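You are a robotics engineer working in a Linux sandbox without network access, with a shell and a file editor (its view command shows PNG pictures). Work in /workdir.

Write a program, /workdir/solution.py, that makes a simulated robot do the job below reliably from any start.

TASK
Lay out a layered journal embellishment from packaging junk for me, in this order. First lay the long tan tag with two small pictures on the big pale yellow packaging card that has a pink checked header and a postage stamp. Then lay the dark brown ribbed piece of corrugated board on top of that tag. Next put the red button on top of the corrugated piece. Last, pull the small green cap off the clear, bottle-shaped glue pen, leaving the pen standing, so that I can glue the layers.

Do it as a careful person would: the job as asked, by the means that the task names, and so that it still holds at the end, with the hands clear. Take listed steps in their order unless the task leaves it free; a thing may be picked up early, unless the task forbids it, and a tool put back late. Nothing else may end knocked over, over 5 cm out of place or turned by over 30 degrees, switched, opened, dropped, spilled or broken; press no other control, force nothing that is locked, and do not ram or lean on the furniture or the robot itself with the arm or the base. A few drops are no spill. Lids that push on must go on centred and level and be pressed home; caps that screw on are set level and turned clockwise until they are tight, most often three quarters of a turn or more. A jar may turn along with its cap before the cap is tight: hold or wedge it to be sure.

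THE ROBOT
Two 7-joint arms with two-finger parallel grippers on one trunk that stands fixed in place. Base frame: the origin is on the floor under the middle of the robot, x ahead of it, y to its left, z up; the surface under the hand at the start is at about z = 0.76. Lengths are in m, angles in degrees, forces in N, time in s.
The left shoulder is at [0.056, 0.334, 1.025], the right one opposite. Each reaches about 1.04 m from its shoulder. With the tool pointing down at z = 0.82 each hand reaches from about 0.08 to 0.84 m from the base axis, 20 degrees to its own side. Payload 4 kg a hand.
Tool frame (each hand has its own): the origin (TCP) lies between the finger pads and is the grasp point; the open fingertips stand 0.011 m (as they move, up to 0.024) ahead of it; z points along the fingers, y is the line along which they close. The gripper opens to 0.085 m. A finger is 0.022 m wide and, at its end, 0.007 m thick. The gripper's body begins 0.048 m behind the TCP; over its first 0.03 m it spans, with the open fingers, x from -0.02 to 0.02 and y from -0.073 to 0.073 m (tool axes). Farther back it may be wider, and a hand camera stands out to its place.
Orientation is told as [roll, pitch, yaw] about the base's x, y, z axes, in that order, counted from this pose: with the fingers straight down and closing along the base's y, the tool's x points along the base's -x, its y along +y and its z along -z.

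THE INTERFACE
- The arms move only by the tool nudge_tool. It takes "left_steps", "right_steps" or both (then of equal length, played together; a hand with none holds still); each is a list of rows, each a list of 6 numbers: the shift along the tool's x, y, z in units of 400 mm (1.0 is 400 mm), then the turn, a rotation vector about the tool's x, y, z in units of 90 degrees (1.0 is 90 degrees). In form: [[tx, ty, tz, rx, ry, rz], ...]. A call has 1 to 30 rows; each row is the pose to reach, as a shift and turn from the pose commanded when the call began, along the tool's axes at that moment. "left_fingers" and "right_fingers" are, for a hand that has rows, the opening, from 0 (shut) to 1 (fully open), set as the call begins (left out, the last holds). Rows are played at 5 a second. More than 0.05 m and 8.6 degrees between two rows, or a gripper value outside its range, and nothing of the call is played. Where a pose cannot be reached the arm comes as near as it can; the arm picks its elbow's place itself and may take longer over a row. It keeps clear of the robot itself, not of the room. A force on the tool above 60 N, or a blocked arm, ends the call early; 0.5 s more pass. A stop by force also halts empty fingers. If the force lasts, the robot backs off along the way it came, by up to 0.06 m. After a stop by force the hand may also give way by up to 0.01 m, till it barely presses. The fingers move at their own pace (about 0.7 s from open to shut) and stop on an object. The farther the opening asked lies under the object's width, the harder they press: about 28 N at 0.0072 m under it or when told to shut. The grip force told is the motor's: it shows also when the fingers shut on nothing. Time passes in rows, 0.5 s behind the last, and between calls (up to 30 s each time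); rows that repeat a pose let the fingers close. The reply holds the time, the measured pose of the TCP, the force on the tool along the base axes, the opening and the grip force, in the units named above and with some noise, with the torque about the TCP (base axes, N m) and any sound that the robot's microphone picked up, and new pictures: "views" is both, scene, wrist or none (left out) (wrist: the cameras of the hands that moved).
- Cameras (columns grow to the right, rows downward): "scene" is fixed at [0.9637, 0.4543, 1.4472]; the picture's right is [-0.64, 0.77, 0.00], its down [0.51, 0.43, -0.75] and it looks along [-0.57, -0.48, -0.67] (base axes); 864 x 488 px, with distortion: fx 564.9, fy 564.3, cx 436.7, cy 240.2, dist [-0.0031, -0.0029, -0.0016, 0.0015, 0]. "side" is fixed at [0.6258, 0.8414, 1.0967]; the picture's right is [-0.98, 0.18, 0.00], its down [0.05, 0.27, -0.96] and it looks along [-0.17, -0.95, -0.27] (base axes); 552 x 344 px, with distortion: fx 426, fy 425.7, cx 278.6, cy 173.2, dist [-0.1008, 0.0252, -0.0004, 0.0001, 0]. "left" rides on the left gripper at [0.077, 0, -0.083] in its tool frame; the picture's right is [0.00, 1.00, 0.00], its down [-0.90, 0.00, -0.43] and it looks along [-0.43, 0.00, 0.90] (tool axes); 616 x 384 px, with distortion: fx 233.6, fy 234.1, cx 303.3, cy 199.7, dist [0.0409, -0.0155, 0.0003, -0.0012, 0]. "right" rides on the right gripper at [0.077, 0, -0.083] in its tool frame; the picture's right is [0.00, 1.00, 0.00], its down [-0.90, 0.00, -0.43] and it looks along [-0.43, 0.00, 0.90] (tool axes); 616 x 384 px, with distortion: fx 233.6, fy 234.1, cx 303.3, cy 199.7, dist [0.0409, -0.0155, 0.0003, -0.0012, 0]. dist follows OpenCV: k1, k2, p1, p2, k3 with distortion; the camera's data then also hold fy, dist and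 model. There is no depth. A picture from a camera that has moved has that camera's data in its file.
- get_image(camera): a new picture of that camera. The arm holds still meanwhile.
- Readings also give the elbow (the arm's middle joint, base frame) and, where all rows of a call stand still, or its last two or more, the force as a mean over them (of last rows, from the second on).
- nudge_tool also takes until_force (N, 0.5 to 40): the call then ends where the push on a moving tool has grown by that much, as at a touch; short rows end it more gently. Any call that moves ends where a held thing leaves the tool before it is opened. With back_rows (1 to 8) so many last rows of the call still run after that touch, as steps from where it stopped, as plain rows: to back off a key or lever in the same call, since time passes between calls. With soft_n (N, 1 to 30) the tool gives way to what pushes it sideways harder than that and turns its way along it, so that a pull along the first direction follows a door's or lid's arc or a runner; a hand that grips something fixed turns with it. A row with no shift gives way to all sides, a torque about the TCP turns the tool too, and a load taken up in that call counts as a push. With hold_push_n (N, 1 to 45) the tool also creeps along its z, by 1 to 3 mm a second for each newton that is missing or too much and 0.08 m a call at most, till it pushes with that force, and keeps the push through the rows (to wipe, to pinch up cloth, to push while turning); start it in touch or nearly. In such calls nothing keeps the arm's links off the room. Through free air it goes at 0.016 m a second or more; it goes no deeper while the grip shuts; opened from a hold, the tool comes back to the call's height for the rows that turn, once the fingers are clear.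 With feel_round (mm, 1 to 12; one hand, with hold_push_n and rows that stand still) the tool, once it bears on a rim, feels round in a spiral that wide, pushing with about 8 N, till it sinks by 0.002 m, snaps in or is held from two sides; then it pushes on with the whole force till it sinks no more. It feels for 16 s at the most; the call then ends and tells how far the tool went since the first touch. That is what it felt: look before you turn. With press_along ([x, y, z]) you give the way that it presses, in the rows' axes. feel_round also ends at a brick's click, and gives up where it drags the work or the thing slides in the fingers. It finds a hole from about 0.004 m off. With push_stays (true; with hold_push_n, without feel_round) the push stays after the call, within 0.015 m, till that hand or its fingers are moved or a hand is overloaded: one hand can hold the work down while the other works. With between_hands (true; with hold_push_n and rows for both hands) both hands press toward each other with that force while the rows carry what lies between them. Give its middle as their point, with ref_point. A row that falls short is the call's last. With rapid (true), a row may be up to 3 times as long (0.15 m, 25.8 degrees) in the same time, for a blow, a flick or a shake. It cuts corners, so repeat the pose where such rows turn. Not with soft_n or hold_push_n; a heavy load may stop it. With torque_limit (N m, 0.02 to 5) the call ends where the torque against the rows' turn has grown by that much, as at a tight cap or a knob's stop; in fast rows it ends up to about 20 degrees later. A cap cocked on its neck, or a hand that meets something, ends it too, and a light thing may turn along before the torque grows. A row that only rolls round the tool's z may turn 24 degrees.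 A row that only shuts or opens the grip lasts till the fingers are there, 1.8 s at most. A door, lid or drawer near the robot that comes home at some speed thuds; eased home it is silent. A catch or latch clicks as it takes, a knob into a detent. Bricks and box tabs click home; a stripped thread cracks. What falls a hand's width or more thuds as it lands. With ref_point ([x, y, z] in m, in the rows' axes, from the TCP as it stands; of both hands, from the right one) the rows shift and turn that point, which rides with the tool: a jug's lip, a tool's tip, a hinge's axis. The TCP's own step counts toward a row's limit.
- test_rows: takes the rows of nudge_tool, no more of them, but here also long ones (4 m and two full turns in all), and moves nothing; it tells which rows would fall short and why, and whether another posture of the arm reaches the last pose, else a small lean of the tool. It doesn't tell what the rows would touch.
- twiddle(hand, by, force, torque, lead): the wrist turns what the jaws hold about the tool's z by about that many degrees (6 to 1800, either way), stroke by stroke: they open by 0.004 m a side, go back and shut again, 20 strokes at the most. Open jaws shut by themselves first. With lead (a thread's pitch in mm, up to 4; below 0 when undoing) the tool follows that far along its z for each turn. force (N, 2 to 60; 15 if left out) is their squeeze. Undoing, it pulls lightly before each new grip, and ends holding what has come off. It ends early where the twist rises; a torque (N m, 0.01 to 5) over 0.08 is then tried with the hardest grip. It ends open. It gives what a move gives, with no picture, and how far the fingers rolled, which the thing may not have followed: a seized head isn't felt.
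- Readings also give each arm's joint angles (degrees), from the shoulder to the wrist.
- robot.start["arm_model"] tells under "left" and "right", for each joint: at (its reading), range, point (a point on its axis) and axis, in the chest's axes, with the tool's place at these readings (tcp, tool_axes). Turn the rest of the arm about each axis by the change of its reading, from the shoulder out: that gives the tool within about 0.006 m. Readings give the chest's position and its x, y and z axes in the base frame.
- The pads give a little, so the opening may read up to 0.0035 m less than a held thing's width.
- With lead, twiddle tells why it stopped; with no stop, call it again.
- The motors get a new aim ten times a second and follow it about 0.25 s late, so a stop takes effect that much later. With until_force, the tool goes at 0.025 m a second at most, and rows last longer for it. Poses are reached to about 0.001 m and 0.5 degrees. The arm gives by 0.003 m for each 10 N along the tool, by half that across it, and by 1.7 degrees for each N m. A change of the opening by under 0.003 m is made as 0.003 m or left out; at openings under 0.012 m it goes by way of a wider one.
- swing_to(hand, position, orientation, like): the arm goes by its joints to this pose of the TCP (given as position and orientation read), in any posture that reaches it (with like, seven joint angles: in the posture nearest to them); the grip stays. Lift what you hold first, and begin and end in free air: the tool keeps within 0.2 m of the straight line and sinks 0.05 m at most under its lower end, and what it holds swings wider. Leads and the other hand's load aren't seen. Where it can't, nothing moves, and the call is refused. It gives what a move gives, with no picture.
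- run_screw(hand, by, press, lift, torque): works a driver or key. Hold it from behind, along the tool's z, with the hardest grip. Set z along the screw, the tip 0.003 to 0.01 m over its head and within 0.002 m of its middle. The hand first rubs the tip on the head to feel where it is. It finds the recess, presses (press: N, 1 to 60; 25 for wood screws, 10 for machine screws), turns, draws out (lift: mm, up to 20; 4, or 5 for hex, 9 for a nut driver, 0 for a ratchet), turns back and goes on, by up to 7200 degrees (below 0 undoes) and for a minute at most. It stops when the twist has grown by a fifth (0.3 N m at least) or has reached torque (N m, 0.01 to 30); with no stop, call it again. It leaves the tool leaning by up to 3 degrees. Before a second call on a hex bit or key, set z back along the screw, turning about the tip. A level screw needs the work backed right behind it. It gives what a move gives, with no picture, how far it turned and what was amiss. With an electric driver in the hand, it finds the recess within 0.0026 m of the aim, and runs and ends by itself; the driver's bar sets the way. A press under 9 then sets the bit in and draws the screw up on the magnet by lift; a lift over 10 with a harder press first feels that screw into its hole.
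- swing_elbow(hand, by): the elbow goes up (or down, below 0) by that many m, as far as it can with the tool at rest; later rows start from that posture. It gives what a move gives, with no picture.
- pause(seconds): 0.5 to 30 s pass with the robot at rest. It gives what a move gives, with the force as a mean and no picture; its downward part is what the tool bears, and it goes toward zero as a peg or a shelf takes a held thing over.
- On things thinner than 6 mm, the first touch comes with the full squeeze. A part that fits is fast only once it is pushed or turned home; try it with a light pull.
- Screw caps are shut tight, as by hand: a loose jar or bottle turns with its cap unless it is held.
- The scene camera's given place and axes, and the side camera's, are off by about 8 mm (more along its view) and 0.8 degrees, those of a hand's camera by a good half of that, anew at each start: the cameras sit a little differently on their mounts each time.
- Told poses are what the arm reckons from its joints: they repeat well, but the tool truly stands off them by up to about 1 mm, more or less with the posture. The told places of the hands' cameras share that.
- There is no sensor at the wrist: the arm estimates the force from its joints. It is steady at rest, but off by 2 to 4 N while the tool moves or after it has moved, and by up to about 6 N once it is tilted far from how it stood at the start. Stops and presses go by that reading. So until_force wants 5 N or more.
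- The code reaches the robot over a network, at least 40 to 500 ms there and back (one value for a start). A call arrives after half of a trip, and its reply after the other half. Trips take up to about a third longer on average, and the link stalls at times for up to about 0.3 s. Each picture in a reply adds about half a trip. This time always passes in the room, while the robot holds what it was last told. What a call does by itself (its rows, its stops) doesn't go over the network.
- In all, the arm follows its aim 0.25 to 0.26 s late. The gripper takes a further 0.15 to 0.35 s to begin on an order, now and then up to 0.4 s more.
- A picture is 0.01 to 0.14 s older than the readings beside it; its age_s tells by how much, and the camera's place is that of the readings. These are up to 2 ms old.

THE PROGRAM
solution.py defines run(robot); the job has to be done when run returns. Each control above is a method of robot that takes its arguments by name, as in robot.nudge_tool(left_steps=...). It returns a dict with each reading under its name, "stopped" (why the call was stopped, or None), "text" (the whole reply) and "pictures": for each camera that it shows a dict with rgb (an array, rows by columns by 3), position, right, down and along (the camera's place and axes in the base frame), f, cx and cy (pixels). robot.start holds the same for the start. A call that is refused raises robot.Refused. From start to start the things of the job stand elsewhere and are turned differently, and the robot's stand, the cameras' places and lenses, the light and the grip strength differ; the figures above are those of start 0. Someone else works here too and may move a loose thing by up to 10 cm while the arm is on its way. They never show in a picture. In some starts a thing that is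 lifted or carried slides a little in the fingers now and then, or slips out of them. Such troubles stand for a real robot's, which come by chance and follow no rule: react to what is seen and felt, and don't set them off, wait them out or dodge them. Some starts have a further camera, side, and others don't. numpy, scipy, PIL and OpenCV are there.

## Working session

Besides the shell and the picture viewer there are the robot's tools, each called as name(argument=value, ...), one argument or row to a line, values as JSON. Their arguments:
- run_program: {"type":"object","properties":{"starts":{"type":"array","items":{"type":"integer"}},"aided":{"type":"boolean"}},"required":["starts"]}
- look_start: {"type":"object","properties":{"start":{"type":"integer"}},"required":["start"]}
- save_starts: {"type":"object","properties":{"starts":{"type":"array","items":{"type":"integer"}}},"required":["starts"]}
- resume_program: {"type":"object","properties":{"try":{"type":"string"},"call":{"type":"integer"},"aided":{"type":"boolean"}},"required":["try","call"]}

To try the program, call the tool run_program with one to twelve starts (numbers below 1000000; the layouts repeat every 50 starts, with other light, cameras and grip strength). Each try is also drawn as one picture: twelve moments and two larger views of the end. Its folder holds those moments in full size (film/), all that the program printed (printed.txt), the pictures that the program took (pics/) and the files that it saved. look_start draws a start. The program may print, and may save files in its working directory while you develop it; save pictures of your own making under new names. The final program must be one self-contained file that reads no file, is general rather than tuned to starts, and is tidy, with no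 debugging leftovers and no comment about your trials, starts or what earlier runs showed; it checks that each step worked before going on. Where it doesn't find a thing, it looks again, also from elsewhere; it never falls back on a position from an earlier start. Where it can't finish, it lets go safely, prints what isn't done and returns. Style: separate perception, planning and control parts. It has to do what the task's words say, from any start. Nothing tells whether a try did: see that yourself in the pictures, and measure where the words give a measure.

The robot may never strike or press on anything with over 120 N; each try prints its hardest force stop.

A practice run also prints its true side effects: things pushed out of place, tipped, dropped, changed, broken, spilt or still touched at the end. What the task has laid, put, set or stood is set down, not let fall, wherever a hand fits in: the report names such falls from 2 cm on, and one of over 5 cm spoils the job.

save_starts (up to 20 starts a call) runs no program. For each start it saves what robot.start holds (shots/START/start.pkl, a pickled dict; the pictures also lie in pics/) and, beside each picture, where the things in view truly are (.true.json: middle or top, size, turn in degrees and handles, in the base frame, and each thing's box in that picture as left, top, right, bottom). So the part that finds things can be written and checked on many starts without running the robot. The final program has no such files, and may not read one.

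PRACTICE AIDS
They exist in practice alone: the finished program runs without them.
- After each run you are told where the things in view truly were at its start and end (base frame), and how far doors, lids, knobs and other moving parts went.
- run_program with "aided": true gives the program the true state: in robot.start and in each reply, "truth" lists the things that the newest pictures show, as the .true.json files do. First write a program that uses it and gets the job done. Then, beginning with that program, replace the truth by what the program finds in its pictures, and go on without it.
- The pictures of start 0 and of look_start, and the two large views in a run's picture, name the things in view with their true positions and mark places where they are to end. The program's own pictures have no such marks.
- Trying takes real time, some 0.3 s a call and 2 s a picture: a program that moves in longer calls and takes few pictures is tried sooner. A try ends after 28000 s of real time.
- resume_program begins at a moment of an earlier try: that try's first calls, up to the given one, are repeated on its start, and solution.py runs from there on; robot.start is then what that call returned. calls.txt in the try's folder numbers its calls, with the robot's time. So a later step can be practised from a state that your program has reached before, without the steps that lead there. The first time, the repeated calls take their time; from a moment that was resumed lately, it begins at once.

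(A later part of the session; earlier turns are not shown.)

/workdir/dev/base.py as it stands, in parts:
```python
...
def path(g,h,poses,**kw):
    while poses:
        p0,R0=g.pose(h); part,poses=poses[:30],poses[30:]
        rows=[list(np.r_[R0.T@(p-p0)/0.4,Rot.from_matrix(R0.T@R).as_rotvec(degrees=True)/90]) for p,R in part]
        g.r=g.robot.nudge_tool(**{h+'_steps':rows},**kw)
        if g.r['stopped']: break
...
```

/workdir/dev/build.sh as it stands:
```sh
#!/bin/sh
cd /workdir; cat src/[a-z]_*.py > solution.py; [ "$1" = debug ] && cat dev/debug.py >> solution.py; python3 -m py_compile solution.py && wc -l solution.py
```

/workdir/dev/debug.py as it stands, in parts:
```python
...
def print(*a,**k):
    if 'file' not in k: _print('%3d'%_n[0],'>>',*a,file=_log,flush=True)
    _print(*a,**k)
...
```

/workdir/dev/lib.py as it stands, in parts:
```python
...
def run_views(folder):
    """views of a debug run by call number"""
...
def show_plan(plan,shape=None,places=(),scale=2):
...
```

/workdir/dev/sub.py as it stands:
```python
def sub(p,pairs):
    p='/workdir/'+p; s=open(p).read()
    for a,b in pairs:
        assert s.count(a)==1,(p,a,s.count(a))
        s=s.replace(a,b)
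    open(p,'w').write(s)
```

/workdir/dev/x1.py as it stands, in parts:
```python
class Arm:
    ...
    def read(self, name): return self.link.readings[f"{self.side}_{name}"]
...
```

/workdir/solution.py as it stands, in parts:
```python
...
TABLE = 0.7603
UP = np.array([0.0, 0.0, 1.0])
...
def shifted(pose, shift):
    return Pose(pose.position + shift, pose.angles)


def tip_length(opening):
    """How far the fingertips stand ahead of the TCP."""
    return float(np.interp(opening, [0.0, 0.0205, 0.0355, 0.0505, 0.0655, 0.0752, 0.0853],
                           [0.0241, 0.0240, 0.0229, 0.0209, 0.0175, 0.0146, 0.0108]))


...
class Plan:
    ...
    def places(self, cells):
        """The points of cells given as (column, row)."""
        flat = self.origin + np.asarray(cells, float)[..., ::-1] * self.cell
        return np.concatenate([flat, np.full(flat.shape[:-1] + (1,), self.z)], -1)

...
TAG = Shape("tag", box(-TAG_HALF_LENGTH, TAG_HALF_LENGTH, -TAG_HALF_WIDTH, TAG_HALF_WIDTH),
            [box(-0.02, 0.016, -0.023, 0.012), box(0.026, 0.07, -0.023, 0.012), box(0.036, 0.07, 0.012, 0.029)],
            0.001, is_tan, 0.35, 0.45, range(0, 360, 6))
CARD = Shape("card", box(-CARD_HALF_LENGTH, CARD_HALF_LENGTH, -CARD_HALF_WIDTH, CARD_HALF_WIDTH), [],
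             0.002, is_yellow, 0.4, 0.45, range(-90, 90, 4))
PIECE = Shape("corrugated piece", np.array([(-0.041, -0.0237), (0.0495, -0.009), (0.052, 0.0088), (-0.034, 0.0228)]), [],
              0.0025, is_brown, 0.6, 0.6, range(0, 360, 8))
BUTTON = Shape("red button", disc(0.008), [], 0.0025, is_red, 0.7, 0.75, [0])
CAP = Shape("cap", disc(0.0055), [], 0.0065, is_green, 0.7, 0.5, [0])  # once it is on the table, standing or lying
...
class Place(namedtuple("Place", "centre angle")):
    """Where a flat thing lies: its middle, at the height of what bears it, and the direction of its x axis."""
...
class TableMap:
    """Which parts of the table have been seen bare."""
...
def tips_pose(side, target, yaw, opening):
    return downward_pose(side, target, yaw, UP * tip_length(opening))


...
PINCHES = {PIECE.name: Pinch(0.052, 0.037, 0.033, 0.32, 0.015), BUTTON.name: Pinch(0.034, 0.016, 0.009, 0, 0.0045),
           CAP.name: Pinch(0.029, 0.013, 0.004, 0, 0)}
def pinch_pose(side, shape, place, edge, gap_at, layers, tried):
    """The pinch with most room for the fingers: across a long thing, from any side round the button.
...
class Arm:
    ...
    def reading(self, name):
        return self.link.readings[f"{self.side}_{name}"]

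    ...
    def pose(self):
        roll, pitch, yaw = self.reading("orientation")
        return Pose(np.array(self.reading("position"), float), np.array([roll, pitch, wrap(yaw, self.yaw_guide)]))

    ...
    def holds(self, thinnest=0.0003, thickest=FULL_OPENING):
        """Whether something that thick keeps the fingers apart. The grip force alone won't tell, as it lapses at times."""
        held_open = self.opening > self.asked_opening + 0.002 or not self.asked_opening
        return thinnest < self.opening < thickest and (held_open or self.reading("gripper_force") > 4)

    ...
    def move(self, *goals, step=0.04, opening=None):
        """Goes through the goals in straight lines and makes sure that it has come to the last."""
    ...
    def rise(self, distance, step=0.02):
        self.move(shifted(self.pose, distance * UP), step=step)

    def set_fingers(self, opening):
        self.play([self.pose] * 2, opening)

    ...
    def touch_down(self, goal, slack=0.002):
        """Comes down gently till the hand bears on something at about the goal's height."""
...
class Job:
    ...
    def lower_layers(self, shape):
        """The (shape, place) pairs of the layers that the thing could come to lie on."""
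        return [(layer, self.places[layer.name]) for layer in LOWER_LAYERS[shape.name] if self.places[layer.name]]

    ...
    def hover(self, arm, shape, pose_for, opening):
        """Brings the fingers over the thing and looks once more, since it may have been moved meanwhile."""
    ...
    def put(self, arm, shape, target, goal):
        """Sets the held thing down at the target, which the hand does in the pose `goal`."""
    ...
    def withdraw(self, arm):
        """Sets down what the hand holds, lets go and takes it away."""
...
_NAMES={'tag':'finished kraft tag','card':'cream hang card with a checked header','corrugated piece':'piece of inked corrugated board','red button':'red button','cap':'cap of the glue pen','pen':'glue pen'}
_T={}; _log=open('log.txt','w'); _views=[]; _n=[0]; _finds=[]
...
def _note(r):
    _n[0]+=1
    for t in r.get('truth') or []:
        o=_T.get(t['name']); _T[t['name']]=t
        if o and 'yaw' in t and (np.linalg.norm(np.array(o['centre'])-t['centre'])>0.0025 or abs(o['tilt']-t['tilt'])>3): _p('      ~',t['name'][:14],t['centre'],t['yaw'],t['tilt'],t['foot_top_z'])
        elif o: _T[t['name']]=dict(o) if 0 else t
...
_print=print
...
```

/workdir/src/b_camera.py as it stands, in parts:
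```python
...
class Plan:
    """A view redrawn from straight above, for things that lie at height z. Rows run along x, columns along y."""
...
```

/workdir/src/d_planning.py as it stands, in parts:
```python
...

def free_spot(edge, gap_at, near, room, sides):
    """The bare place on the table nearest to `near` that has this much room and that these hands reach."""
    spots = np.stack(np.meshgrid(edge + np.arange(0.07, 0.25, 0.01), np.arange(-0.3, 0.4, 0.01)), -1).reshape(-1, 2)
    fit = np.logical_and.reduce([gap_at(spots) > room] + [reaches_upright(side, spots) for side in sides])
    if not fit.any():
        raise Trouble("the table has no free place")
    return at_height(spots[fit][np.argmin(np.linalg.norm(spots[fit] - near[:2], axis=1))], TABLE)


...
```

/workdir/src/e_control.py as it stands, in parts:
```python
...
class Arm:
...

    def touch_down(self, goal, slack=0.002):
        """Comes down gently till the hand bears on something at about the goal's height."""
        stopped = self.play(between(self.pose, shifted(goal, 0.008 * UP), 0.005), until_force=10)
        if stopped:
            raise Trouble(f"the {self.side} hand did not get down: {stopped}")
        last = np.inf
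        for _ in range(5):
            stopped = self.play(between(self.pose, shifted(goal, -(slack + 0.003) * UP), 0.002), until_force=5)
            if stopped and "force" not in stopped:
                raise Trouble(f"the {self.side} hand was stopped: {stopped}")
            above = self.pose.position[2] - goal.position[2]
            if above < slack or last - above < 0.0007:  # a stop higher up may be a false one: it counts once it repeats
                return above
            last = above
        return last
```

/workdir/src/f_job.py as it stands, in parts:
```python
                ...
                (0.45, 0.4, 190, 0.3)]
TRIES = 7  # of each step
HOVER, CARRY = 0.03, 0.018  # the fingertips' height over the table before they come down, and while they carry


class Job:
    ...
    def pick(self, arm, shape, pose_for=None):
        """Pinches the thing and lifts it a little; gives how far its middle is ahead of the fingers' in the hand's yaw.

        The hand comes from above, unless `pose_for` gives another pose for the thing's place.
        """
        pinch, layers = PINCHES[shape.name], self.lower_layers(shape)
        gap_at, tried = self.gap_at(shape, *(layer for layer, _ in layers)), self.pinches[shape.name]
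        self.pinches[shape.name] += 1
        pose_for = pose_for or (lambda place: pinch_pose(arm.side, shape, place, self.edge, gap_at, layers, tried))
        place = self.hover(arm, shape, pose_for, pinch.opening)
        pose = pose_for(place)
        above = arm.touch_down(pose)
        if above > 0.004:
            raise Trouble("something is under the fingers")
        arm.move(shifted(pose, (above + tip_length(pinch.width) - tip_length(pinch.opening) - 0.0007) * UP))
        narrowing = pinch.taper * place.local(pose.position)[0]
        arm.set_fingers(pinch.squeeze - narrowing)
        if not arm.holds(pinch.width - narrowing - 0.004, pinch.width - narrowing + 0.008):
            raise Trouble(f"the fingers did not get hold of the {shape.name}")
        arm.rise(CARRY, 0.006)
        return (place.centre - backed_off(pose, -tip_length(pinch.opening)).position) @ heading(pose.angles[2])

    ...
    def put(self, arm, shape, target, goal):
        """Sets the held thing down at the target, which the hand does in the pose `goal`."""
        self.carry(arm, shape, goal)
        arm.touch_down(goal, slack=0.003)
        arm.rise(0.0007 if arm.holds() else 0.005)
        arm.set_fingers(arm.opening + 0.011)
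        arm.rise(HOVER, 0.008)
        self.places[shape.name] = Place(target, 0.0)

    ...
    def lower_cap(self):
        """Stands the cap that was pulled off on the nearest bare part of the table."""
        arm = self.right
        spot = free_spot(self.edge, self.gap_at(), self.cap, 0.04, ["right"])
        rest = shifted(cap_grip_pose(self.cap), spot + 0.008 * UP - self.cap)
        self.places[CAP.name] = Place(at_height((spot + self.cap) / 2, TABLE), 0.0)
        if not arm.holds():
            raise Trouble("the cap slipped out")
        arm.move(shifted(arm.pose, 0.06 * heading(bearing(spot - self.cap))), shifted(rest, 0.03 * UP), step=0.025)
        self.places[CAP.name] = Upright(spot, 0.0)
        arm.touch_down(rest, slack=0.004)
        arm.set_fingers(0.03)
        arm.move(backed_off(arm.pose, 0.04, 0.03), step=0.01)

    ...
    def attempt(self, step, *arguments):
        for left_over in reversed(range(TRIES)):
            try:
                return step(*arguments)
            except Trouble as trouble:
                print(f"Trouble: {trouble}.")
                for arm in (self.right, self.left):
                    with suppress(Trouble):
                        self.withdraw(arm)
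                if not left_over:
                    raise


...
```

```bash
cd /workdir && cat > dev/e15.py <<'E'
def _state():
    return ' '.join('%s%s'%(k[:3],[round(x*1000) for x in _T[v]['centre']]) for k,v in _NAMES.items() if k in('card','tag','red button') and v in _T)
def _setup(robot,edge,mount,places):
    _note(robot.start); _n[0]=0
    job=Job(robot); job.edge=edge; job.map=TableMap(edge); job.map.bare[:]=1
    job.left.mount=np.r_[np.array(mount[:3])/1000,mount[3:]]; job.left.yaw_guide=180
    job.right.yaw_guide=-120
    for s,(x,y,z,a) in zip((CARD,TAG,PIECE,BUTTON),places): job.places[s.name]=Place(np.array([x,y,z]),a)
    return job
def _try(job,name,opening,preload,sequence,tried=0,spot=None):
    arm=job.left; layers=job.lower_layers(BUTTON); PINCHES[BUTTON.name]=PINCHES[BUTTON.name]._replace(opening=opening)
    pose_for=lambda place: pinch_pose('left',BUTTON,place,job.edge,lambda p:np.full(p.shape[:-1],1.0),layers,tried)
    place=job.hover(arm,BUTTON,pose_for,opening); pose=pose_for(place); a=_state()
    above=arm.touch_down(pose); tip=arm.pose.position[2]-tip_length(opening)-TABLE; foot=_T['red button']['foot_top_z']
    arm.move(shifted(pose,(above+tip_length(0.016)-tip_length(opening)-preload)*UP))
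    ws=[]
    for w in sequence: arm.set_fingers(w); ws.append((arm.opening,arm.reading('gripper_force'),round((arm.pose.position[2]-0.024-TABLE)*1000,1)))
    ok=arm.holds(0.0145,0.02)
    arm.rise(0.012,0.004); ok2=arm.holds(0.0145,0.02)
    _print(name,'OK' if ok2 else 'half' if ok else 'FAIL','yaw %.0f tip %.1f'%(pose.angles[2],tip*1000),foot,ws,a,'->',_state())
    if ok2:
        spot=place.centre if spot is None else spot
        arm.set_fingers(0.009)
        job.put(arm,BUTTON,spot,tips_pose('left',spot,arm.pose.angles[2],arm.opening))
    else: arm.set_fingers(0.03); arm.rise(0.02)
    return ok2
V=dict(A=(0.034,0.0007,[0.009]),B=(0.034,0.0007,[0.020,0.0135]),D=(0.024,0.0007,[0.0135]),E=(0.024,0.002,[0.0135]),F=(0.024,0.0007,[0.009]),G=(0.024,0.0,[0.019,0.014]))
def run(robot):
    job=_setup(robot,0.351,[-0.9,4.8,-8.2,-0.11,-0.1,-0.25],[(0.723,0.095,TABLE,5),(0.716,0.097,TABLE+0.002,187),(0.715,0.093,TABLE+0.003,8),(0.667,0.086,TABLE+0.003,0)])
    for k in 'BDGEFABDGEFA':
        try: _try(job,k,*V[k],spot=np.array([0.667,0.086,TABLE+0.003]))
        except Trouble as e: _print(k,e); job.withdraw(job.left)
E
dev/build.sh debug && cat dev/e15.py >> solution.py
```

```text
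1578 solution.py
```

resume_program(
  try="032_start12",
  call=150,
  aided=true,
)

```text
start 12: the program ran to its end; ended at 466 s after 126 calls; force stops 0; side effects: glue pen tipped; glue pen was pushed out of place; picture: runs/036_start12/film.png
truly, at the start (base frame, m): finished kraft tag middle [0.437, -0.211, 0.761], turned -158.0 degrees; cream hang card with a checked header middle [0.727, 0.095, 0.762], turned -85.0 degrees; piece of inked corrugated board middle [0.487, 0.063, 0.761], turned -51.0 degrees; red button middle [0.528, 0.183, 0.761], turned -91.0 degrees; glue pen middle [0.786, -0.018, 0.818], turned -116.0 degrees; blue button middle [0.515, 0.22, 0.761], turned -90.0 degrees; barcode flap of the game carton middle [0.689, 0.302, 0.772], turned to -0.0 degrees (shut -5.0, open 150.0); blue side tab of the game carton middle [0.717, 0.219, 0.772], turned to -0.0 degrees (shut -5.0, open 150.0); long white offcut middle [0.724, 0.386, 0.76], turned -89.0 degrees; plain white card middle [0.753, 0.107, 0.76], turned -97.0 degrees; cap of the glue pen middle [0.785, -0.019, 0.871], turned -116.0 degrees; strip of white gauze middle [0.645, -0.33, 0.761], its own corners [[0.623, -0.26, 0.761], [0.631, -0.405, 0.76], [0.667, -0.403, 0.76], [0.657, -0.256, 0.762]], 96% lying open; windmill postage stamp middle [0.803, 0.127, 0.763], turned -86.0 degrees; flattened game carton middle [0.825, 0.288, 0.77], turned -90.0 degrees; blank manila tag middle [0.71, 0.5, 0.76], turned -84.0 degrees; rose-gold stapler middle [0.729, -0.111, 0.774], turned 13.0 degrees
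truly, at the end (base frame, m): finished kraft tag middle [0.705, 0.1, 0.764], turned -173.0 degrees; cream hang card with a checked header middle [0.726, 0.094, 0.763], turned -85.0 degrees; piece of inked corrugated board middle [0.713, 0.097, 0.765], turned -69.0 degrees; red button middle [0.664, 0.079, 0.765], turned -26.0 degrees; glue pen middle [0.828, -0.105, 0.774], turned -162.0 degrees; plain white card middle [0.752, 0.103, 0.762], turned -97.0 degrees; windmill postage stamp middle [0.802, 0.124, 0.765], turned -87.0 degrees; blue side tab of the game carton middle [0.715, 0.22, 0.772], turned to -0.7 degrees (shut -5.0, open 150.0); aged tan card middle [0.788, -0.014, 0.76], turned -134.0 degrees; plum-headed sticker card sealed in its sleeve middle [0.824, 0.121, 0.763], turned -136.0 degrees; stapler arm middle [0.73, -0.078, 0.774], turned to -0.0 degrees (shut 0.0, open 7.0); strip of tape backing middle [0.805, -0.027, 0.761], its own corners [[0.801, -0.013, 0.761], [0.801, -0.041, 0.762], [0.809, -0.042, 0.762], [0.808, -0.012, 0.761]], 100% lying open; staple magazine middle [0.727, -0.1, 0.774], turned to -0.0 degrees (shut 0.0, open 4.0); brown kraft card middle [0.76, -0.089, 0.76], turned -56.0 degrees; thin torn strip middle [0.842, 0.001, 0.76], its own corners [[0.829, 0.02, 0.76], [0.846, -0.023, 0.76], [0.85, -0.023, 0.76], [0.847, 0.003, 0.76]], 100% lying open; blue button middle [0.515, 0.22, 0.761], turned -90.0 degrees
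truly, parts that move: barcode flap of the game carton turns from -5 (shut) to 150 (open) degrees: -0 at the start, -0.4 to -0 on the way, -0.4 at the end; blue side tab of the game carton turns from -5 (shut) to 150 (open) degrees: -0 at the start, -0.7 to -0 on the way, -0.7 at the end; punch lever turns from 0 (shut) to 22 (open) degrees: -0 at the start, -0 to -0 on the way, -0 at the end; staple magazine turns from 0 (shut) to 4 (open) degrees: -0 at the start, -0 to -0 on the way, -0 at the end; stapler arm turns from 0 (shut) to 7 (open) degrees: -0 at the start, -0 to -0 on the way, -0 at the end
B FAIL yaw 178 tip 4.4 [0.763, 0.767] [(0.0204, 0.5, np.float64(4.2)), (0.0132, 0.1, np.float64(4.8))] tag[710, 99, 765] car[727, 96, 764] red[667, 87, 766] -> tag[709, 101, 765] car[727, 97, 764] red[666, 87, 766]
D FAIL yaw 178 tip 4.3 [0.762, 0.766] [(0.0132, 0.1, np.float64(4.8))] tag[709, 101, 765] car[727, 97, 764] red[666, 87, 766] -> tag[709, 102, 765] car[726, 98, 764] red[666, 86, 765]
G FAIL yaw 178 tip 4.4 [0.762, 0.766] [(0.0187, 0.0, np.float64(4.5)), (0.0139, 0.1, np.float64(5.0))] tag[709, 102, 765] car[726, 98, 764] red[666, 86, 765] -> tag[708, 103, 765] car[726, 98, 764] red[666, 85, 765]
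E FAIL yaw 178 tip 4.3 [0.762, 0.766] [(0.0132, 0.5, np.float64(4.5))] tag[708, 103, 765] car[726, 98, 764] red[666, 85, 765] -> tag[707, 101, 764] car[726, 98, 764] red[665, 84, 765]
F FAIL yaw 178 tip 5.6 [0.762, 0.766] [(0.0101, 0.1, np.float64(5.3))] tag[707, 101, 764] car[726, 98, 764] red[665, 84, 765] -> tag[707, 99, 764] car[726, 96, 764] red[664, 83, 765]
A FAIL yaw 178 tip 4.3 [0.762, 0.766] [(0.0084, 0.0, np.float64(5.1))] tag[707, 99, 764] car[726, 96, 764] red[664, 83, 765] -> tag[707, 98, 764] car[726, 95, 763] red[664, 83, 765]
B FAIL yaw 177 tip 3.9 [0.762, 0.766] [(0.0204, 0.7, np.float64(4.2)), (0.0137, 0.0, np.float64(4.7))] tag[707, 98, 764] car[726, 95, 763] red[664, 83, 765] -> tag[706, 101, 764] car[726, 96, 763] red[665, 82, 765]
D FAIL yaw 177 tip 4.3 [0.762, 0.766] [(0.0139, 0.1, np.float64(4.8))] tag[706, 101, 764] car[726, 96, 763] red[665, 82, 765] -> tag[707, 100, 764] car[726, 96, 763] red[665, 81, 765]
G FAIL yaw 177 tip 4.3 [0.762, 0.766] [(0.0185, 0.0, np.float64(4.4)), (0.0137, 0.3, np.float64(4.9))] tag[707, 100, 764] car[726, 96, 763] red[665, 81, 765] -> tag[706, 101, 764] car[726, 96, 763] red[665, 80, 765]
E FAIL yaw 177 tip 4.3 [0.763, 0.766] [(0.0139, 0.4, np.float64(4.4))] tag[706, 101, 764] car[726, 96, 763] red[665, 80, 765] -> tag[706, 100, 764] car[726, 97, 763] red[665, 80, 765]
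F FAIL yaw 177 tip 4.0 [0.762, 0.766] [(0.0096, 0.0, np.float64(5.0))] tag[706, 100, 764] car[726, 97, 763] red[665, 80, 765] -> tag[706, 99, 764] car[726, 94, 763] red[665, 79, 765]
A FAIL yaw 177 tip 2.6 [0.762, 0.766] [(0.0089, 0.1, np.float64(4.8))] tag[706, 99, 764] car[726, 94, 763] red[665, 79, 765] -> tag[705, 100, 764] car[726, 94, 763] red[664, 79, 765]
```

```bash
cd /workdir && cat > /tmp/t.py <<'E'
exec(open('/workdir/dev/lib.py').read())
V=run_views('/workdir/runs/032_start12')
ims=[]
for n,c,z in ((150,(0.69,0.09),0.004),(85,(0.71,0.095),0.003)):
    v=V[n]; p=Plan(v,c,np.array([0.085,0.05]),TABLE+z,0.00025); ims.append(show_plan(p,scale=1))
V=run_views('/workdir/runs/033_start27'); v=V[78]; p=Plan(v,(0.417,-0.34),0.085,TABLE+0.002,0.00025); ims.append(show_plan(p,scale=1))
cv2.imwrite('/tmp/o.png',np.hstack(ims))
E
python3 /tmp/t.py
```

```text
(no output)
```

View /tmp/o.png

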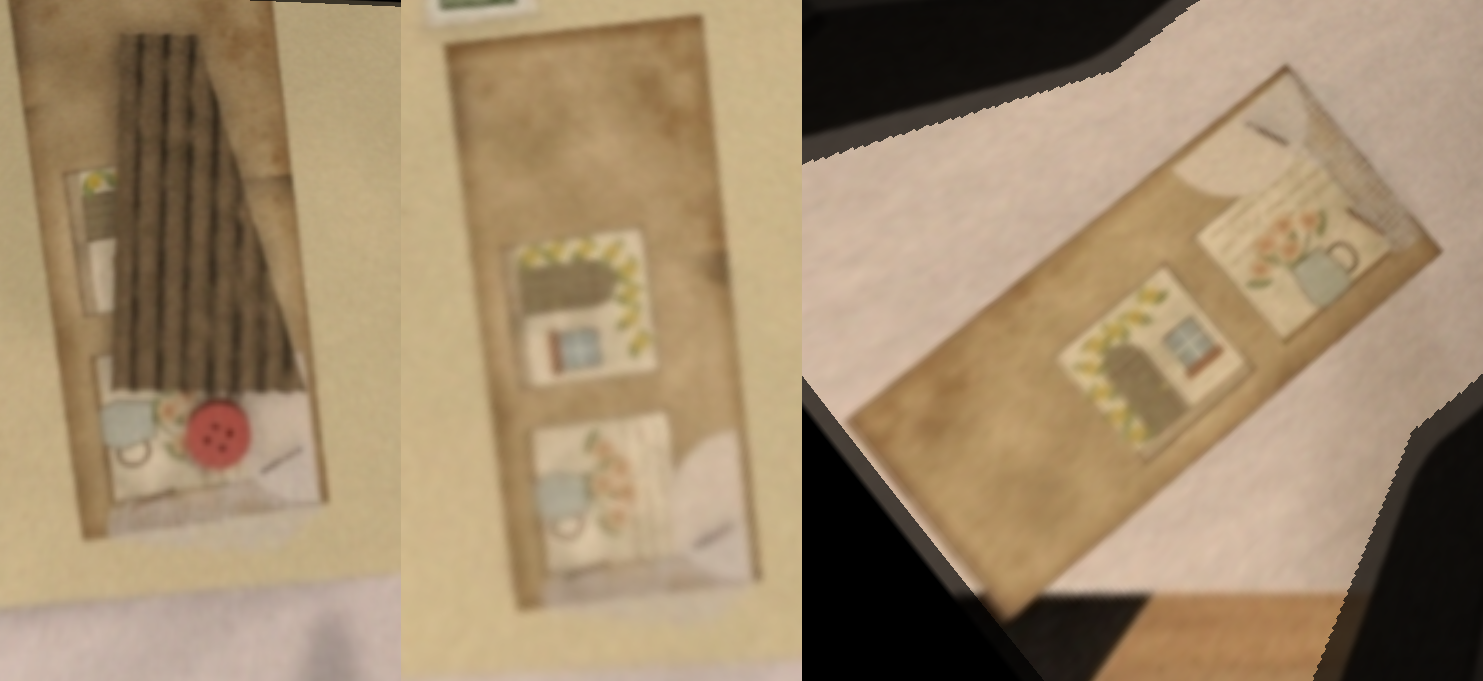

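```bash
cd /workdir && python3 - <<'E'
import sys; sys.path.insert(0,'dev')
from sub import sub
sub('src/e_control.py',[('''    def touch_down(self, goal, slack=0.002):
        """Comes down gently till the hand bears on something at about the goal's height."""
''','''    def touch_down(self, goal, deeper=0.005, slack=0.002):
        """Comes down gently till the hand bears on something, `deeper` than the goal at most; gives its height over it."""
'''),("shifted(goal, -(slack + 0.003) * UP)","shifted(goal, -deeper * UP)")])
sub('src/f_job.py',[('''        above = arm.touch_down(pose)
        if above > 0.004:''','''        above = arm.touch_down(pose, feeling_depth(place.centre))
        if above > 0.004:'''),
('''        arm.touch_down(goal, slack=0.003)
        arm.rise(0.0007 if arm.holds() else 0.005)
''','''        arm.touch_down(goal, 0.0, 0.003)
        if not arm.holds():
            arm.rise(0.005)
'''),("arm.touch_down(rest, slack=0.004)","arm.touch_down(rest, 0.007, 0.004)"),
("            except Trouble as trouble:\n                print(f\"Trouble: {trouble}.\")","            except FAULTS as trouble:\n                print(f\"Trouble: {trouble}.\")"),
("    except Trouble as trouble:\n        print(f\"Stopped","    except FAULTS as trouble:\n        print(f\"Stopped"),
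("TRIES = 7  # of each step\n","TRIES = 7  # of each step\nFAULTS = (Trouble, ArithmeticError, ValueError, cv2.error)  # the others come of pictures that show too little\n")])
sub('src/d_planning.py',[('''def free_spot(''','''def feeling_depth(point):
    """How far under a point the fingers may feel for the ground. A press on the card rocks the papers under the pen."""
    return 0.0 if point[2] > TABLE else 0.005


def free_spot(''')])
E
dev/build.sh debug; grep -n "centre\[2\]\|at_height(plan.places" src/*.py
```

```text
1585 solution.py
src/c_things.py:131:    return best, Place(at_height(plan.places(cell), plan.z - shape.thickness), float(angle))
src/c_things.py:136:    plan = Plan(view, place.centre, np.linalg.norm(shape.outline, axis=1).max() + 0.02, place.centre[2] + shape.thickness)
src/c_things.py:172:    plan = Plan(view, rough.centre, 0.018, rough.centre[2] + CAP.thickness, 0.0004)
src/c_things.py:199:        plan = Plan(view, centre, reach + size + 0.01, centre[2] + shape.thickness, cell)
src/d_planning.py:281:    return tips_pose(side, at_height(middles[best], place.centre[2]), yaws[best], pinch.opening)
```

run_program(
  starts=[72,65,57,58,69,77,50,51,52,53,54,55],
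  aided=true,
)

```text
start 72: the program ran to its end; ended at 415 s after 181 calls; force stops 0; side effects: none; picture: runs/037_start72/film.png
truly, at the start (base frame, m): finished kraft tag middle [0.508, -0.226, 0.761], turned 180.0 degrees; cream hang card with a checked header middle [0.777, 0.145, 0.762], turned -85.0 degrees; piece of inked corrugated board middle [0.52, 0.032, 0.761], turned 142.0 degrees; red button middle [0.581, 0.126, 0.761], turned 23.0 degrees; glue pen middle [0.836, 0.032, 0.818], turned -116.0 degrees; blue button middle [0.565, 0.27, 0.761], turned -90.0 degrees; blue side tab of the game carton middle [0.767, 0.269, 0.772], turned to -0.0 degrees (shut -5.0, open 150.0); barcode flap of the game carton middle [0.739, 0.352, 0.772], turned to -0.0 degrees (shut -5.0, open 150.0); plain white card middle [0.803, 0.157, 0.76], turned -97.0 degrees; cap of the glue pen middle [0.835, 0.031, 0.871], turned -116.0 degrees; long white offcut middle [0.774, 0.436, 0.76], turned -89.0 degrees; windmill postage stamp middle [0.853, 0.177, 0.763], turned -86.0 degrees; strip of white gauze middle [0.695, -0.28, 0.761], its own corners [[0.673, -0.21, 0.761], [0.681, -0.355, 0.76], [0.717, -0.353, 0.76], [0.707, -0.207, 0.762]], 96% lying open; stapler arm middle [0.78, -0.028, 0.774], turned to -0.0 degrees (shut 0.0, open 7.0)
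truly, at the end (base frame, m): finished kraft tag middle [0.764, 0.147, 0.763], turned -173.0 degrees; cream hang card with a checked header middle [0.777, 0.145, 0.762], turned -85.0 degrees; piece of inked corrugated board middle [0.765, 0.143, 0.764], turned 109.0 degrees; red button middle [0.766, 0.15, 0.767], turned 51.0 degrees; glue pen middle [0.836, 0.031, 0.818], turned -115.0 degrees; blue button middle [0.565, 0.27, 0.761], turned -90.0 degrees; short white slip of paper middle [0.65, -0.45, 0.76], its own corners [[0.641, -0.439, 0.76], [0.657, -0.461, 0.76], [0.662, -0.458, 0.76], [0.662, -0.458, 0.76]], 100% lying open; strip of white gauze middle [0.695, -0.28, 0.761], its own corners [[0.673, -0.21, 0.761], [0.681, -0.355, 0.76], [0.717, -0.353, 0.76], [0.707, -0.207, 0.762]], 96% lying open; barcode flap of the game carton middle [0.739, 0.352, 0.771], turned to -0.4 degrees (shut -5.0, open 150.0); long white offcut middle [0.774, 0.436, 0.76], turned -89.0 degrees; blank manila tag middle [0.76, 0.55, 0.76], turned -84.0 degrees
truly, parts that move: blue side tab of the game carton turns from -5 (shut) to 150 (open) degrees: -0 at the start, -0.2 to -0 on the way, -0.2 at the end; barcode flap of the game carton turns from -5 (shut) to 150 (open) degrees: -0 at the start, -0.4 to -0 on the way, -0.4 at the end; stapler arm turns from 0 (shut) to 7 (open) degrees: -0 at the start, -0 to -0 on the way, -0 at the end; punch lever turns from 0 (shut) to 22 (open) degrees: -0 at the start, -0 to -0 on the way, -0 at the end; staple magazine turns from 0 (shut) to 4 (open) degrees: -0 at the start, -0 to -0 on the way, -0 at the end
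Done: looking over the table.
Trouble: the tag is no longer where it was.
Done: laying the tag on the card.
Done: laying the corrugated piece on the tag.
Done: putting the red button on the piece.
Done: pulling the cap off the glue pen.
Done: setting the cap down.
Done: checking the layers and clearing the hands.

start 65: the program ran to its end; ended at 440 s after 204 calls; force stops 0; side effects: none; picture: runs/037_start65/film.png
truly, at the start (base frame, m): finished kraft tag middle [0.527, -0.122, 0.761], turned -127.0 degrees; cream hang card with a checked header middle [0.777, 0.095, 0.762], turned -85.0 degrees; piece of inked corrugated board middle [0.499, 0.102, 0.761], turned 125.0 degrees; red button middle [0.643, -0.022, 0.761], turned 133.0 degrees; glue pen middle [0.836, -0.018, 0.818], turned -116.0 degrees; blue button middle [0.565, 0.22, 0.761], turned -90.0 degrees
truly, at the end (base frame, m): finished kraft tag middle [0.766, 0.092, 0.763], turned 8.0 degrees; cream hang card with a checked header middle [0.777, 0.096, 0.762], turned -85.0 degrees; piece of inked corrugated board middle [0.761, 0.094, 0.764], turned 113.0 degrees; red button middle [0.761, 0.1, 0.767], turned 175.0 degrees; glue pen middle [0.836, -0.02, 0.818], turned -114.0 degrees; short white slip of paper middle [0.65, -0.5, 0.76], its own corners [[0.641, -0.489, 0.76], [0.657, -0.511, 0.76], [0.662, -0.508, 0.76], [0.662, -0.508, 0.76]], 100% lying open; blue button middle [0.565, 0.22, 0.761], turned -90.0 degrees; barcode flap of the game carton middle [0.739, 0.302, 0.771], turned to -0.8 degrees (shut -5.0, open 150.0); blank manila tag middle [0.76, 0.5, 0.76], turned -84.0 degrees; long white offcut middle [0.774, 0.386, 0.76], turned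 -89.0 degrees
truly, parts that move: barcode flap of the game carton turns from -5 (shut) to 150 (open) degrees: -0 at the start, -0.8 to -0 on the way, -0.8 at the end; staple magazine turns from 0 (shut) to 4 (open) degrees: -0 at the start, -0 to -0 on the way, -0 at the end; stapler arm turns from 0 (shut) to 7 (open) degrees: -0 at the start, -0 to -0 on the way, -0 at the end; punch lever turns from 0 (shut) to 22 (open) degrees: -0 at the start, -0 to -0 on the way, -0 at the end; blue side tab of the game carton turns from -5 (shut) to 150 (open) degrees: -0 at the start, -0.3 to -0 on the way, -0.3 at the end
Done: looking over the table.
Done: laying the tag on the card.
Done: laying the corrugated piece on the tag.
Done: putting the red button on the piece.
Trouble: the cap stayed on the pen.
Done: pulling the cap off the glue pen.
Done: setting the cap down.
Done: checking the layers and clearing the hands.

start 57: the program ran to its end; ended at 337 s after 169 calls; force stops 0; side effects: none; picture: runs/037_start57/film.png
truly, at the start (base frame, m): finished kraft tag middle [0.532, -0.2, 0.761], turned 56.0 degrees; cream hang card with a checked header middle [0.777, 0.145, 0.762], turned -85.0 degrees; piece of inked corrugated board middle [0.558, -0.068, 0.761], turned -62.0 degrees; red button middle [0.611, 0.058, 0.761], turned 123.0 degrees; glue pen middle [0.836, 0.032, 0.818], turned -116.0 degrees; strip of white gauze middle [0.695, -0.28, 0.761], its own corners [[0.673, -0.21, 0.761], [0.681, -0.355, 0.76], [0.717, -0.353, 0.76], [0.707, -0.207, 0.762]], 96% lying open; blue button middle [0.565, 0.27, 0.761], turned -90.0 degrees; short white slip of paper middle [0.65, -0.45, 0.76], its own corners [[0.641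, -0.439, 0.76], [0.657, -0.461, 0.76], [0.662, -0.458, 0.76], [0.662, -0.458, 0.76]], 100% lying open; strip of peeled liner middle [0.8, -0.18, 0.76], turned -90.0 degrees; rose-gold stapler middle [0.779, -0.061, 0.774], turned 13.0 degrees; staple magazine middle [0.777, -0.05, 0.774], turned to -0.0 degrees (shut 0.0, open 4.0); cap of the glue pen middle [0.835, 0.031, 0.871], turned -116.0 degrees
truly, at the end (base frame, m): finished kraft tag middle [0.763, 0.147, 0.763], turned -174.0 degrees; cream hang card with a checked header middle [0.777, 0.145, 0.762], turned -85.0 degrees; piece of inked corrugated board middle [0.769, 0.153, 0.764], turned -72.0 degrees; red button middle [0.767, 0.148, 0.767], turned 156.0 degrees; glue pen middle [0.836, 0.031, 0.818], turned -115.0 degrees; blue button middle [0.565, 0.27, 0.761], turned -90.0 degrees; short white slip of paper middle [0.65, -0.45, 0.76], its own corners [[0.641, -0.439, 0.76], [0.657, -0.461, 0.76], [0.662, -0.458, 0.76], [0.662, -0.458, 0.76]], 100% lying open; strip of white gauze middle [0.695, -0.28, 0.761], its own corners [[0.673, -0.21, 0.761], [0.681, -0.355, 0.76], [0.717, -0.353, 0.76], [0.707, -0.207, 0.762]], 96% lying open; barcode flap of the game carton middle [0.739, 0.352, 0.771], turned to -0.4 degrees (shut -5.0, open 150.0); long white offcut middle [0.774, 0.436, 0.76], turned -89.0 degrees; blank manila tag middle [0.76, 0.55, 0.76], turned -84.0 degrees
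truly, parts that move: staple magazine turns from 0 (shut) to 4 (open) degrees: -0 at the start, -0 to -0 on the way, -0 at the end; barcode flap of the game carton turns from -5 (shut) to 150 (open) degrees: -0 at the start, -0.4 to -0 on the way, -0.4 at the end; punch lever turns from 0 (shut) to 22 (open) degrees: -0 at the start, -0 to -0 on the way, -0 at the end; stapler arm turns from 0 (shut) to 7 (open) degrees: -0 at the start, -0 to -0 on the way, -0 at the end; blue side tab of the game carton turns from -5 (shut) to 150 (open) degrees: -0 at the start, -0.2 to -0 on the way, -0.2 at the end
Done: looking over the table.
Done: laying the tag on the card.
Done: laying the corrugated piece on the tag.
Done: putting the red button on the piece.
Done: pulling the cap off the glue pen.
Done: setting the cap down.
Done: checking the layers and clearing the hands.

start 58: the program ran to its end; ended at 381 s after 184 calls; force stops 0; side effects: none; picture: runs/037_start58/film.png
truly, at the start (base frame, m): finished kraft tag middle [0.612, -0.168, 0.761], turned -106.0 degrees; cream hang card with a checked header middle [0.777, 0.145, 0.762], turned -85.0 degrees; piece of inked corrugated board middle [0.613, 0.061, 0.761], turned -79.0 degrees; red button middle [0.615, 0.253, 0.761], turned -139.0 degrees; glue pen middle [0.836, 0.032, 0.818], turned -116.0 degrees; blue button middle [0.565, 0.27, 0.761], turned -90.0 degrees; blue side tab of the game carton middle [0.766, 0.269, 0.772], turned to -0.0 degrees (shut -5.0, open 150.0); barcode flap of the game carton middle [0.739, 0.352, 0.772], turned to -0.0 degrees (shut -5.0, open 150.0); plain white card middle [0.803, 0.158, 0.76], turned -97.0 degrees; cap of the glue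 pen middle [0.835, 0.031, 0.871], turned -116.0 degrees; stapler arm middle [0.78, -0.028, 0.774], turned to -0.0 degrees (shut 0.0, open 7.0); windmill postage stamp middle [0.853, 0.177, 0.763], turned -86.0 degrees; staple magazine middle [0.777, -0.05, 0.774], turned to -0.0 degrees (shut 0.0, open 4.0); long white offcut middle [0.774, 0.436, 0.76], turned -89.0 degrees; aged tan card middle [0.839, 0.035, 0.761], turned -135.0 degrees; rose-gold stapler middle [0.779, -0.061, 0.774], turned 13.0 degrees
truly, at the end (base frame, m): finished kraft tag middle [0.78, 0.145, 0.764], turned 6.0 degrees; cream hang card with a checked header middle [0.777, 0.146, 0.762], turned -85.0 degrees; piece of inked corrugated board middle [0.775, 0.153, 0.764], turned -72.0 degrees; red button middle [0.772, 0.148, 0.767], turned -126.0 degrees; glue pen middle [0.834, 0.029, 0.818], turned -114.0 degrees; blue button middle [0.565, 0.27, 0.761], turned -90.0 degrees; short white slip of paper middle [0.65, -0.45, 0.76], its own corners [[0.641, -0.439, 0.76], [0.658, -0.461, 0.76], [0.662, -0.458, 0.76], [0.662, -0.458, 0.76]], 100% lying open; strip of white gauze middle [0.695, -0.28, 0.761], its own corners [[0.673, -0.21, 0.761], [0.681, -0.355, 0.76], [0.717, -0.352, 0.76], [0.707, -0.206, 0.762]], 96% lying open; barcode flap of the game carton middle [0.739, 0.352, 0.771], turned to -0.5 degrees (shut -5.0, open 150.0); long white offcut middle [0.774, 0.436, 0.76], turned -89.0 degrees; blank manila tag middle [0.76, 0.55, 0.76], turned -84.0 degrees
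truly, parts that move: blue side tab of the game carton turns from -5 (shut) to 150 (open) degrees: -0 at the start, -0.2 to -0 on the way, -0.2 at the end; barcode flap of the game carton turns from -5 (shut) to 150 (open) degrees: -0 at the start, -0.5 to -0 on the way, -0.5 at the end; stapler arm turns from 0 (shut) to 7 (open) degrees: -0 at the start, -0 to -0 on the way, -0 at the end; staple magazine turns from 0 (shut) to 4 (open) degrees: -0 at the start, -0 to -0 on the way, -0 at the end; punch lever turns from 0 (shut) to 22 (open) degrees: -0 at the start, -0 to -0 on the way, -0 at the end
Done: looking over the table.
Done: laying the tag on the card.
Trouble: the corrugated piece is no longer where it was.
Done: laying the corrugated piece on the tag.
Done: putting the red button on the piece.
Done: pulling the cap off the glue pen.
Done: setting the cap down.
Done: checking the layers and clearing the hands.

start 69: the program ran to its end; ended at 466 s after 232 calls; force stops 0; side effects: none; picture: runs/037_start69/film.png
truly, at the start (base frame, m): finished kraft tag middle [0.532, -0.283, 0.761], turned 75.0 degrees; cream hang card with a checked header middle [0.777, 0.145, 0.762], turned -85.0 degrees; piece of inked corrugated board middle [0.433, 0.27, 0.761], turned 6.0 degrees; red button middle [0.442, 0.012, 0.761], turned -82.0 degrees; glue pen middle [0.836, 0.032, 0.818], turned -116.0 degrees; blue button middle [0.565, 0.27, 0.761], turned -90.0 degrees; barcode flap of the game carton middle [0.739, 0.352, 0.772], turned to -0.0 degrees (shut -5.0, open 150.0); blue side tab of the game carton middle [0.767, 0.269, 0.772], turned to -0.0 degrees (shut -5.0, open 150.0); plain white card middle [0.803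, 0.157, 0.76], turned -97.0 degrees; cap of the glue pen middle [0.835, 0.031, 0.871], turned -116.0 degrees; long white offcut middle [0.774, 0.436, 0.76], turned -89.0 degrees; strip of white gauze middle [0.695, -0.28, 0.761], its own corners [[0.673, -0.21, 0.761], [0.681, -0.355, 0.76], [0.717, -0.353, 0.76], [0.707, -0.207, 0.762]], 96% lying open; windmill postage stamp middle [0.853, 0.177, 0.763], turned -86.0 degrees
truly, at the end (base frame, m): finished kraft tag middle [0.762, 0.145, 0.762], turned -173.0 degrees; cream hang card with a checked header middle [0.777, 0.145, 0.762], turned -85.0 degrees; piece of inked corrugated board middle [0.765, 0.139, 0.764], turned 110.0 degrees; red button middle [0.767, 0.144, 0.767], turned -71.0 degrees; glue pen middle [0.835, 0.029, 0.818], turned -95.0 degrees; blue button middle [0.565, 0.27, 0.761], turned -90.0 degrees; short white slip of paper middle [0.65, -0.45, 0.76], its own corners [[0.641, -0.439, 0.76], [0.657, -0.461, 0.76], [0.662, -0.458, 0.76], [0.662, -0.458, 0.76]], 100% lying open; strip of white gauze middle [0.695, -0.28, 0.761], its own corners [[0.673, -0.21, 0.761], [0.681, -0.355, 0.76], [0.717, -0.353, 0.76], [0.707, -0.207, 0.762]], 96% lying open; barcode flap of the game carton middle [0.739, 0.352, 0.771], turned to -0.3 degrees (shut -5.0, open 150.0); long white offcut middle [0.774, 0.436, 0.76], turned -89.0 degrees; blank manila tag middle [0.76, 0.55, 0.76], turned -84.0 degrees
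truly, parts that move: barcode flap of the game carton turns from -5 (shut) to 150 (open) degrees: -0 at the start, -0.3 to -0 on the way, -0.3 at the end; blue side tab of the game carton turns from -5 (shut) to 150 (open) degrees: -0 at the start, -0.1 to -0 on the way, -0.1 at the end; punch lever turns from 0 (shut) to 22 (open) degrees: -0 at the start, -0 to -0 on the way, -0 at the end; staple magazine turns from 0 (shut) to 4 (open) degrees: -0 at the start, -0 to -0 on the way, -0 at the end; stapler arm turns from 0 (shut) to 7 (open) degrees: -0 at the start, -0 to -0 on the way, -0 at the end
Done: looking over the table.
Done: laying the tag on the card.
Trouble: the left hand fell short: stopped in row 13 (left hand): the held thing left the tool; the commanded pose is now the measured one.
Done: laying the corrugated piece on the tag.
Trouble: the left hand fell short: stopped in row 4 (left hand): the held thing left the tool; the commanded pose is now the measured one.
Done: putting the red button on the piece.
Trouble: the cap stayed on the pen.
Done: pulling the cap off the glue pen.
Done: setting the cap down.
Done: checking the layers and clearing the hands.

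start 77: the program ran to its end; ended at 462 s after 197 calls; force stops 0; side effects: none; picture: runs/037_start77/film.png
truly, at the start (base frame, m): finished kraft tag middle [0.532, -0.399, 0.761], turned -165.0 degrees; cream hang card with a checked header middle [0.727, 0.095, 0.762], turned -85.0 degrees; piece of inked corrugated board middle [0.446, 0.021, 0.761], turned 93.0 degrees; red button middle [0.54, -0.093, 0.761], turned -28.0 degrees; glue pen middle [0.786, -0.018, 0.818], turned -116.0 degrees; blue button middle [0.515, 0.22, 0.761], turned -90.0 degrees; cap of the glue pen middle [0.785, -0.019, 0.871], turned -116.0 degrees; blue side tab of the game carton middle [0.717, 0.219, 0.772], turned to -0.0 degrees (shut -5.0, open 150.0); plain white card middle [0.753, 0.107, 0.76], turned -97.0 degrees; stapler arm middle [0.73, -0.078, 0.774], turned to -0.0 degrees (shut 0.0, open 7.0); strip of white gauze middle [0.645, -0.33, 0.761], its own corners [[0.623, -0.26, 0.761], [0.631, -0.405, 0.76], [0.667, -0.403, 0.76], [0.657, -0.256, 0.762]], 96% lying open; staple magazine middle [0.727, -0.1, 0.774], turned to -0.0 degrees (shut 0.0, open 4.0); barcode flap of the game carton middle [0.689, 0.302, 0.772], turned to -0.0 degrees (shut -5.0, open 150.0); rose-gold stapler middle [0.729, -0.111, 0.774], turned 13.0 degrees; windmill postage stamp middle [0.803, 0.127, 0.763], turned -86.0 degrees; aged tan card middle [0.789, -0.015, 0.761], turned -135.0 degrees
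truly, at the end (base frame, m): finished kraft tag middle [0.729, 0.096, 0.764], turned 6.0 degrees; cream hang card with a checked header middle [0.727, 0.095, 0.762], turned -85.0 degrees; piece of inked corrugated board middle [0.721, 0.09, 0.764], turned 110.0 degrees; red button middle [0.723, 0.095, 0.767], turned 22.0 degrees; glue pen middle [0.786, -0.019, 0.818], turned -116.0 degrees; short white slip of paper middle [0.6, -0.5, 0.76], its own corners [[0.591, -0.489, 0.76], [0.607, -0.511, 0.76], [0.612, -0.508, 0.76], [0.612, -0.508, 0.76]], 100% lying open; blue button middle [0.515, 0.22, 0.761], turned -90.0 degrees; strip of white gauze middle [0.645, -0.33, 0.761], its own corners [[0.623, -0.26, 0.761], [0.631, -0.405, 0.76], [0.667, -0.403, 0.76], [0.657, -0.256, 0.762]], 96% lying open; barcode flap of the game carton middle [0.689, 0.302, 0.771], turned to -0.5 degrees (shut -5.0, open 150.0); blank manila tag middle [0.71, 0.5, 0.76], turned -84.0 degrees; long white offcut middle [0.724, 0.386, 0.76], turned -89.0 degrees; punch lever middle [0.805, -0.42, 0.81], turned to -0.0 degrees (shut 0.0, open 22.0); blue side tab of the game carton middle [0.717, 0.219, 0.771], turned to -0.2 degrees (shut -5.0, open 150.0)
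truly, parts that move: blue side tab of the game carton turns from -5 (shut) to 150 (open) degrees: -0 at the start, -0.2 to -0 on the way, -0.2 at the end; stapler arm turns from 0 (shut) to 7 (open) degrees: -0 at the start, -0 to -0 on the way, -0 at the end; staple magazine turns from 0 (shut) to 4 (open) degrees: -0 at the start, -0 to -0 on the way, -0 at the end; barcode flap of the game carton turns from -5 (shut) to 150 (open) degrees: -0 at the start, -0.5 to -0 on the way, -0.5 at the end; punch lever turns from 0 (shut) to 22 (open) degrees: -0 at the start, -0 to -0 on the way, -0 at the end
Done: looking over the table.
Done: laying the tag on the card.
Trouble: the left hand fell short: stopped in row 6 (left hand): the held thing left the tool; the commanded pose is now the measured one.
Done: laying the corrugated piece on the tag.
Done: putting the red button on the piece.
Done: pulling the cap off the glue pen.
Done: setting the cap down.
Done: checking the layers and clearing the hands.

start 50: the program ran to its end; ended at 404 s after 177 calls; force stops 0; side effects: none; picture: runs/037_start50/film.png
truly, at the start (base frame, m): finished kraft tag middle [0.383, -0.174, 0.761], turned -24.0 degrees; cream hang card with a checked header middle [0.677, 0.145, 0.762], turned -85.0 degrees; piece of inked corrugated board middle [0.406, 0.082, 0.761], turned -157.0 degrees; red button middle [0.518, 0.261, 0.761], turned 160.0 degrees; glue pen middle [0.736, 0.032, 0.818], turned -116.0 degrees; blue button middle [0.465, 0.27, 0.761], turned -90.0 degrees; strip of white gauze middle [0.595, -0.28, 0.761], its own corners [[0.573, -0.21, 0.761], [0.581, -0.355, 0.76], [0.617, -0.353, 0.76], [0.607, -0.206, 0.762]], 96%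 lying open; barcode flap of the game carton middle [0.639, 0.352, 0.772], turned to -0.0 degrees (shut -5.0, open 150.0); rose-gold stapler middle [0.679, -0.061, 0.774], turned 13.0 degrees; strip of peeled liner middle [0.7, -0.18, 0.76], turned -90.0 degrees; blue side tab of the game carton middle [0.667, 0.269, 0.772], turned to -0.0 degrees (shut -5.0, open 150.0); staple magazine middle [0.677, -0.05, 0.774], turned to -0.0 degrees (shut 0.0, open 4.0); stapler arm middle [0.68, -0.028, 0.774], turned to -0.0 degrees (shut 0.0, open 7.0); cap of the glue pen middle [0.735, 0.031, 0.871], turned -116.0 degrees; brown kraft card middle [0.71, -0.039, 0.76], turned -56.0 degrees; punch lever middle [0.755, -0.37, 0.81], turned to -0.0 degrees (shut 0.0, open 22.0)
truly, at the end (base frame, m): finished kraft tag middle [0.667, 0.143, 0.763], turned 7.0 degrees; cream hang card with a checked header middle [0.677, 0.145, 0.762], turned -85.0 degrees; piece of inked corrugated board middle [0.665, 0.149, 0.764], turned -71.0 degrees; red button middle [0.663, 0.145, 0.767], turned 175.0 degrees; glue pen middle [0.735, 0.03, 0.818], turned -115.0 degrees; short white slip of paper middle [0.55, -0.45, 0.76], its own corners [[0.541, -0.439, 0.76], [0.557, -0.461, 0.76], [0.562, -0.458, 0.76], [0.562, -0.458, 0.76]], 100% lying open; blue button middle [0.465, 0.27, 0.761], turned -90.0 degrees; barcode flap of the game carton middle [0.639, 0.352, 0.771], turned to -0.5 degrees (shut -5.0, open 150.0); strip of white gauze middle [0.595, -0.28, 0.761], its own corners [[0.573, -0.21, 0.761], [0.581, -0.355, 0.76], [0.617, -0.353, 0.76], [0.607, -0.206, 0.762]], 96% lying open; long white offcut middle [0.674, 0.436, 0.76], turned -89.0 degrees; blank manila tag middle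 [0.66, 0.55, 0.76], turned -84.0 degrees; blue side tab of the game carton middle [0.666, 0.269, 0.771], turned to -0.2 degrees (shut -5.0, open 150.0); punch lever middle [0.755, -0.37, 0.81], turned to -0.0 degrees (shut 0.0, open 22.0); one-hole punch middle [0.74, -0.37, 0.78], turned -90.0 degrees
truly, parts that move: barcode flap of the game carton turns from -5 (shut) to 150 (open) degrees: -0 at the start, -0.5 to -0 on the way, -0.5 at the end; blue side tab of the game carton turns from -5 (shut) to 150 (open) degrees: -0 at the start, -0.2 to -0 on the way, -0.2 at the end; staple magazine turns from 0 (shut) to 4 (open) degrees: -0 at the start, -0 to -0 on the way, -0 at the end; stapler arm turns from 0 (shut) to 7 (open) degrees: -0 at the start, -0 to -0 on the way, -0 at the end; punch lever turns from 0 (shut) to 22 (open) degrees: -0 at the start, -0 to -0 on the way, -0 at the end
Done: looking over the table.
Trouble: the tag is no longer where it was.
Done: laying the tag on the card.
Done: laying the corrugated piece on the tag.
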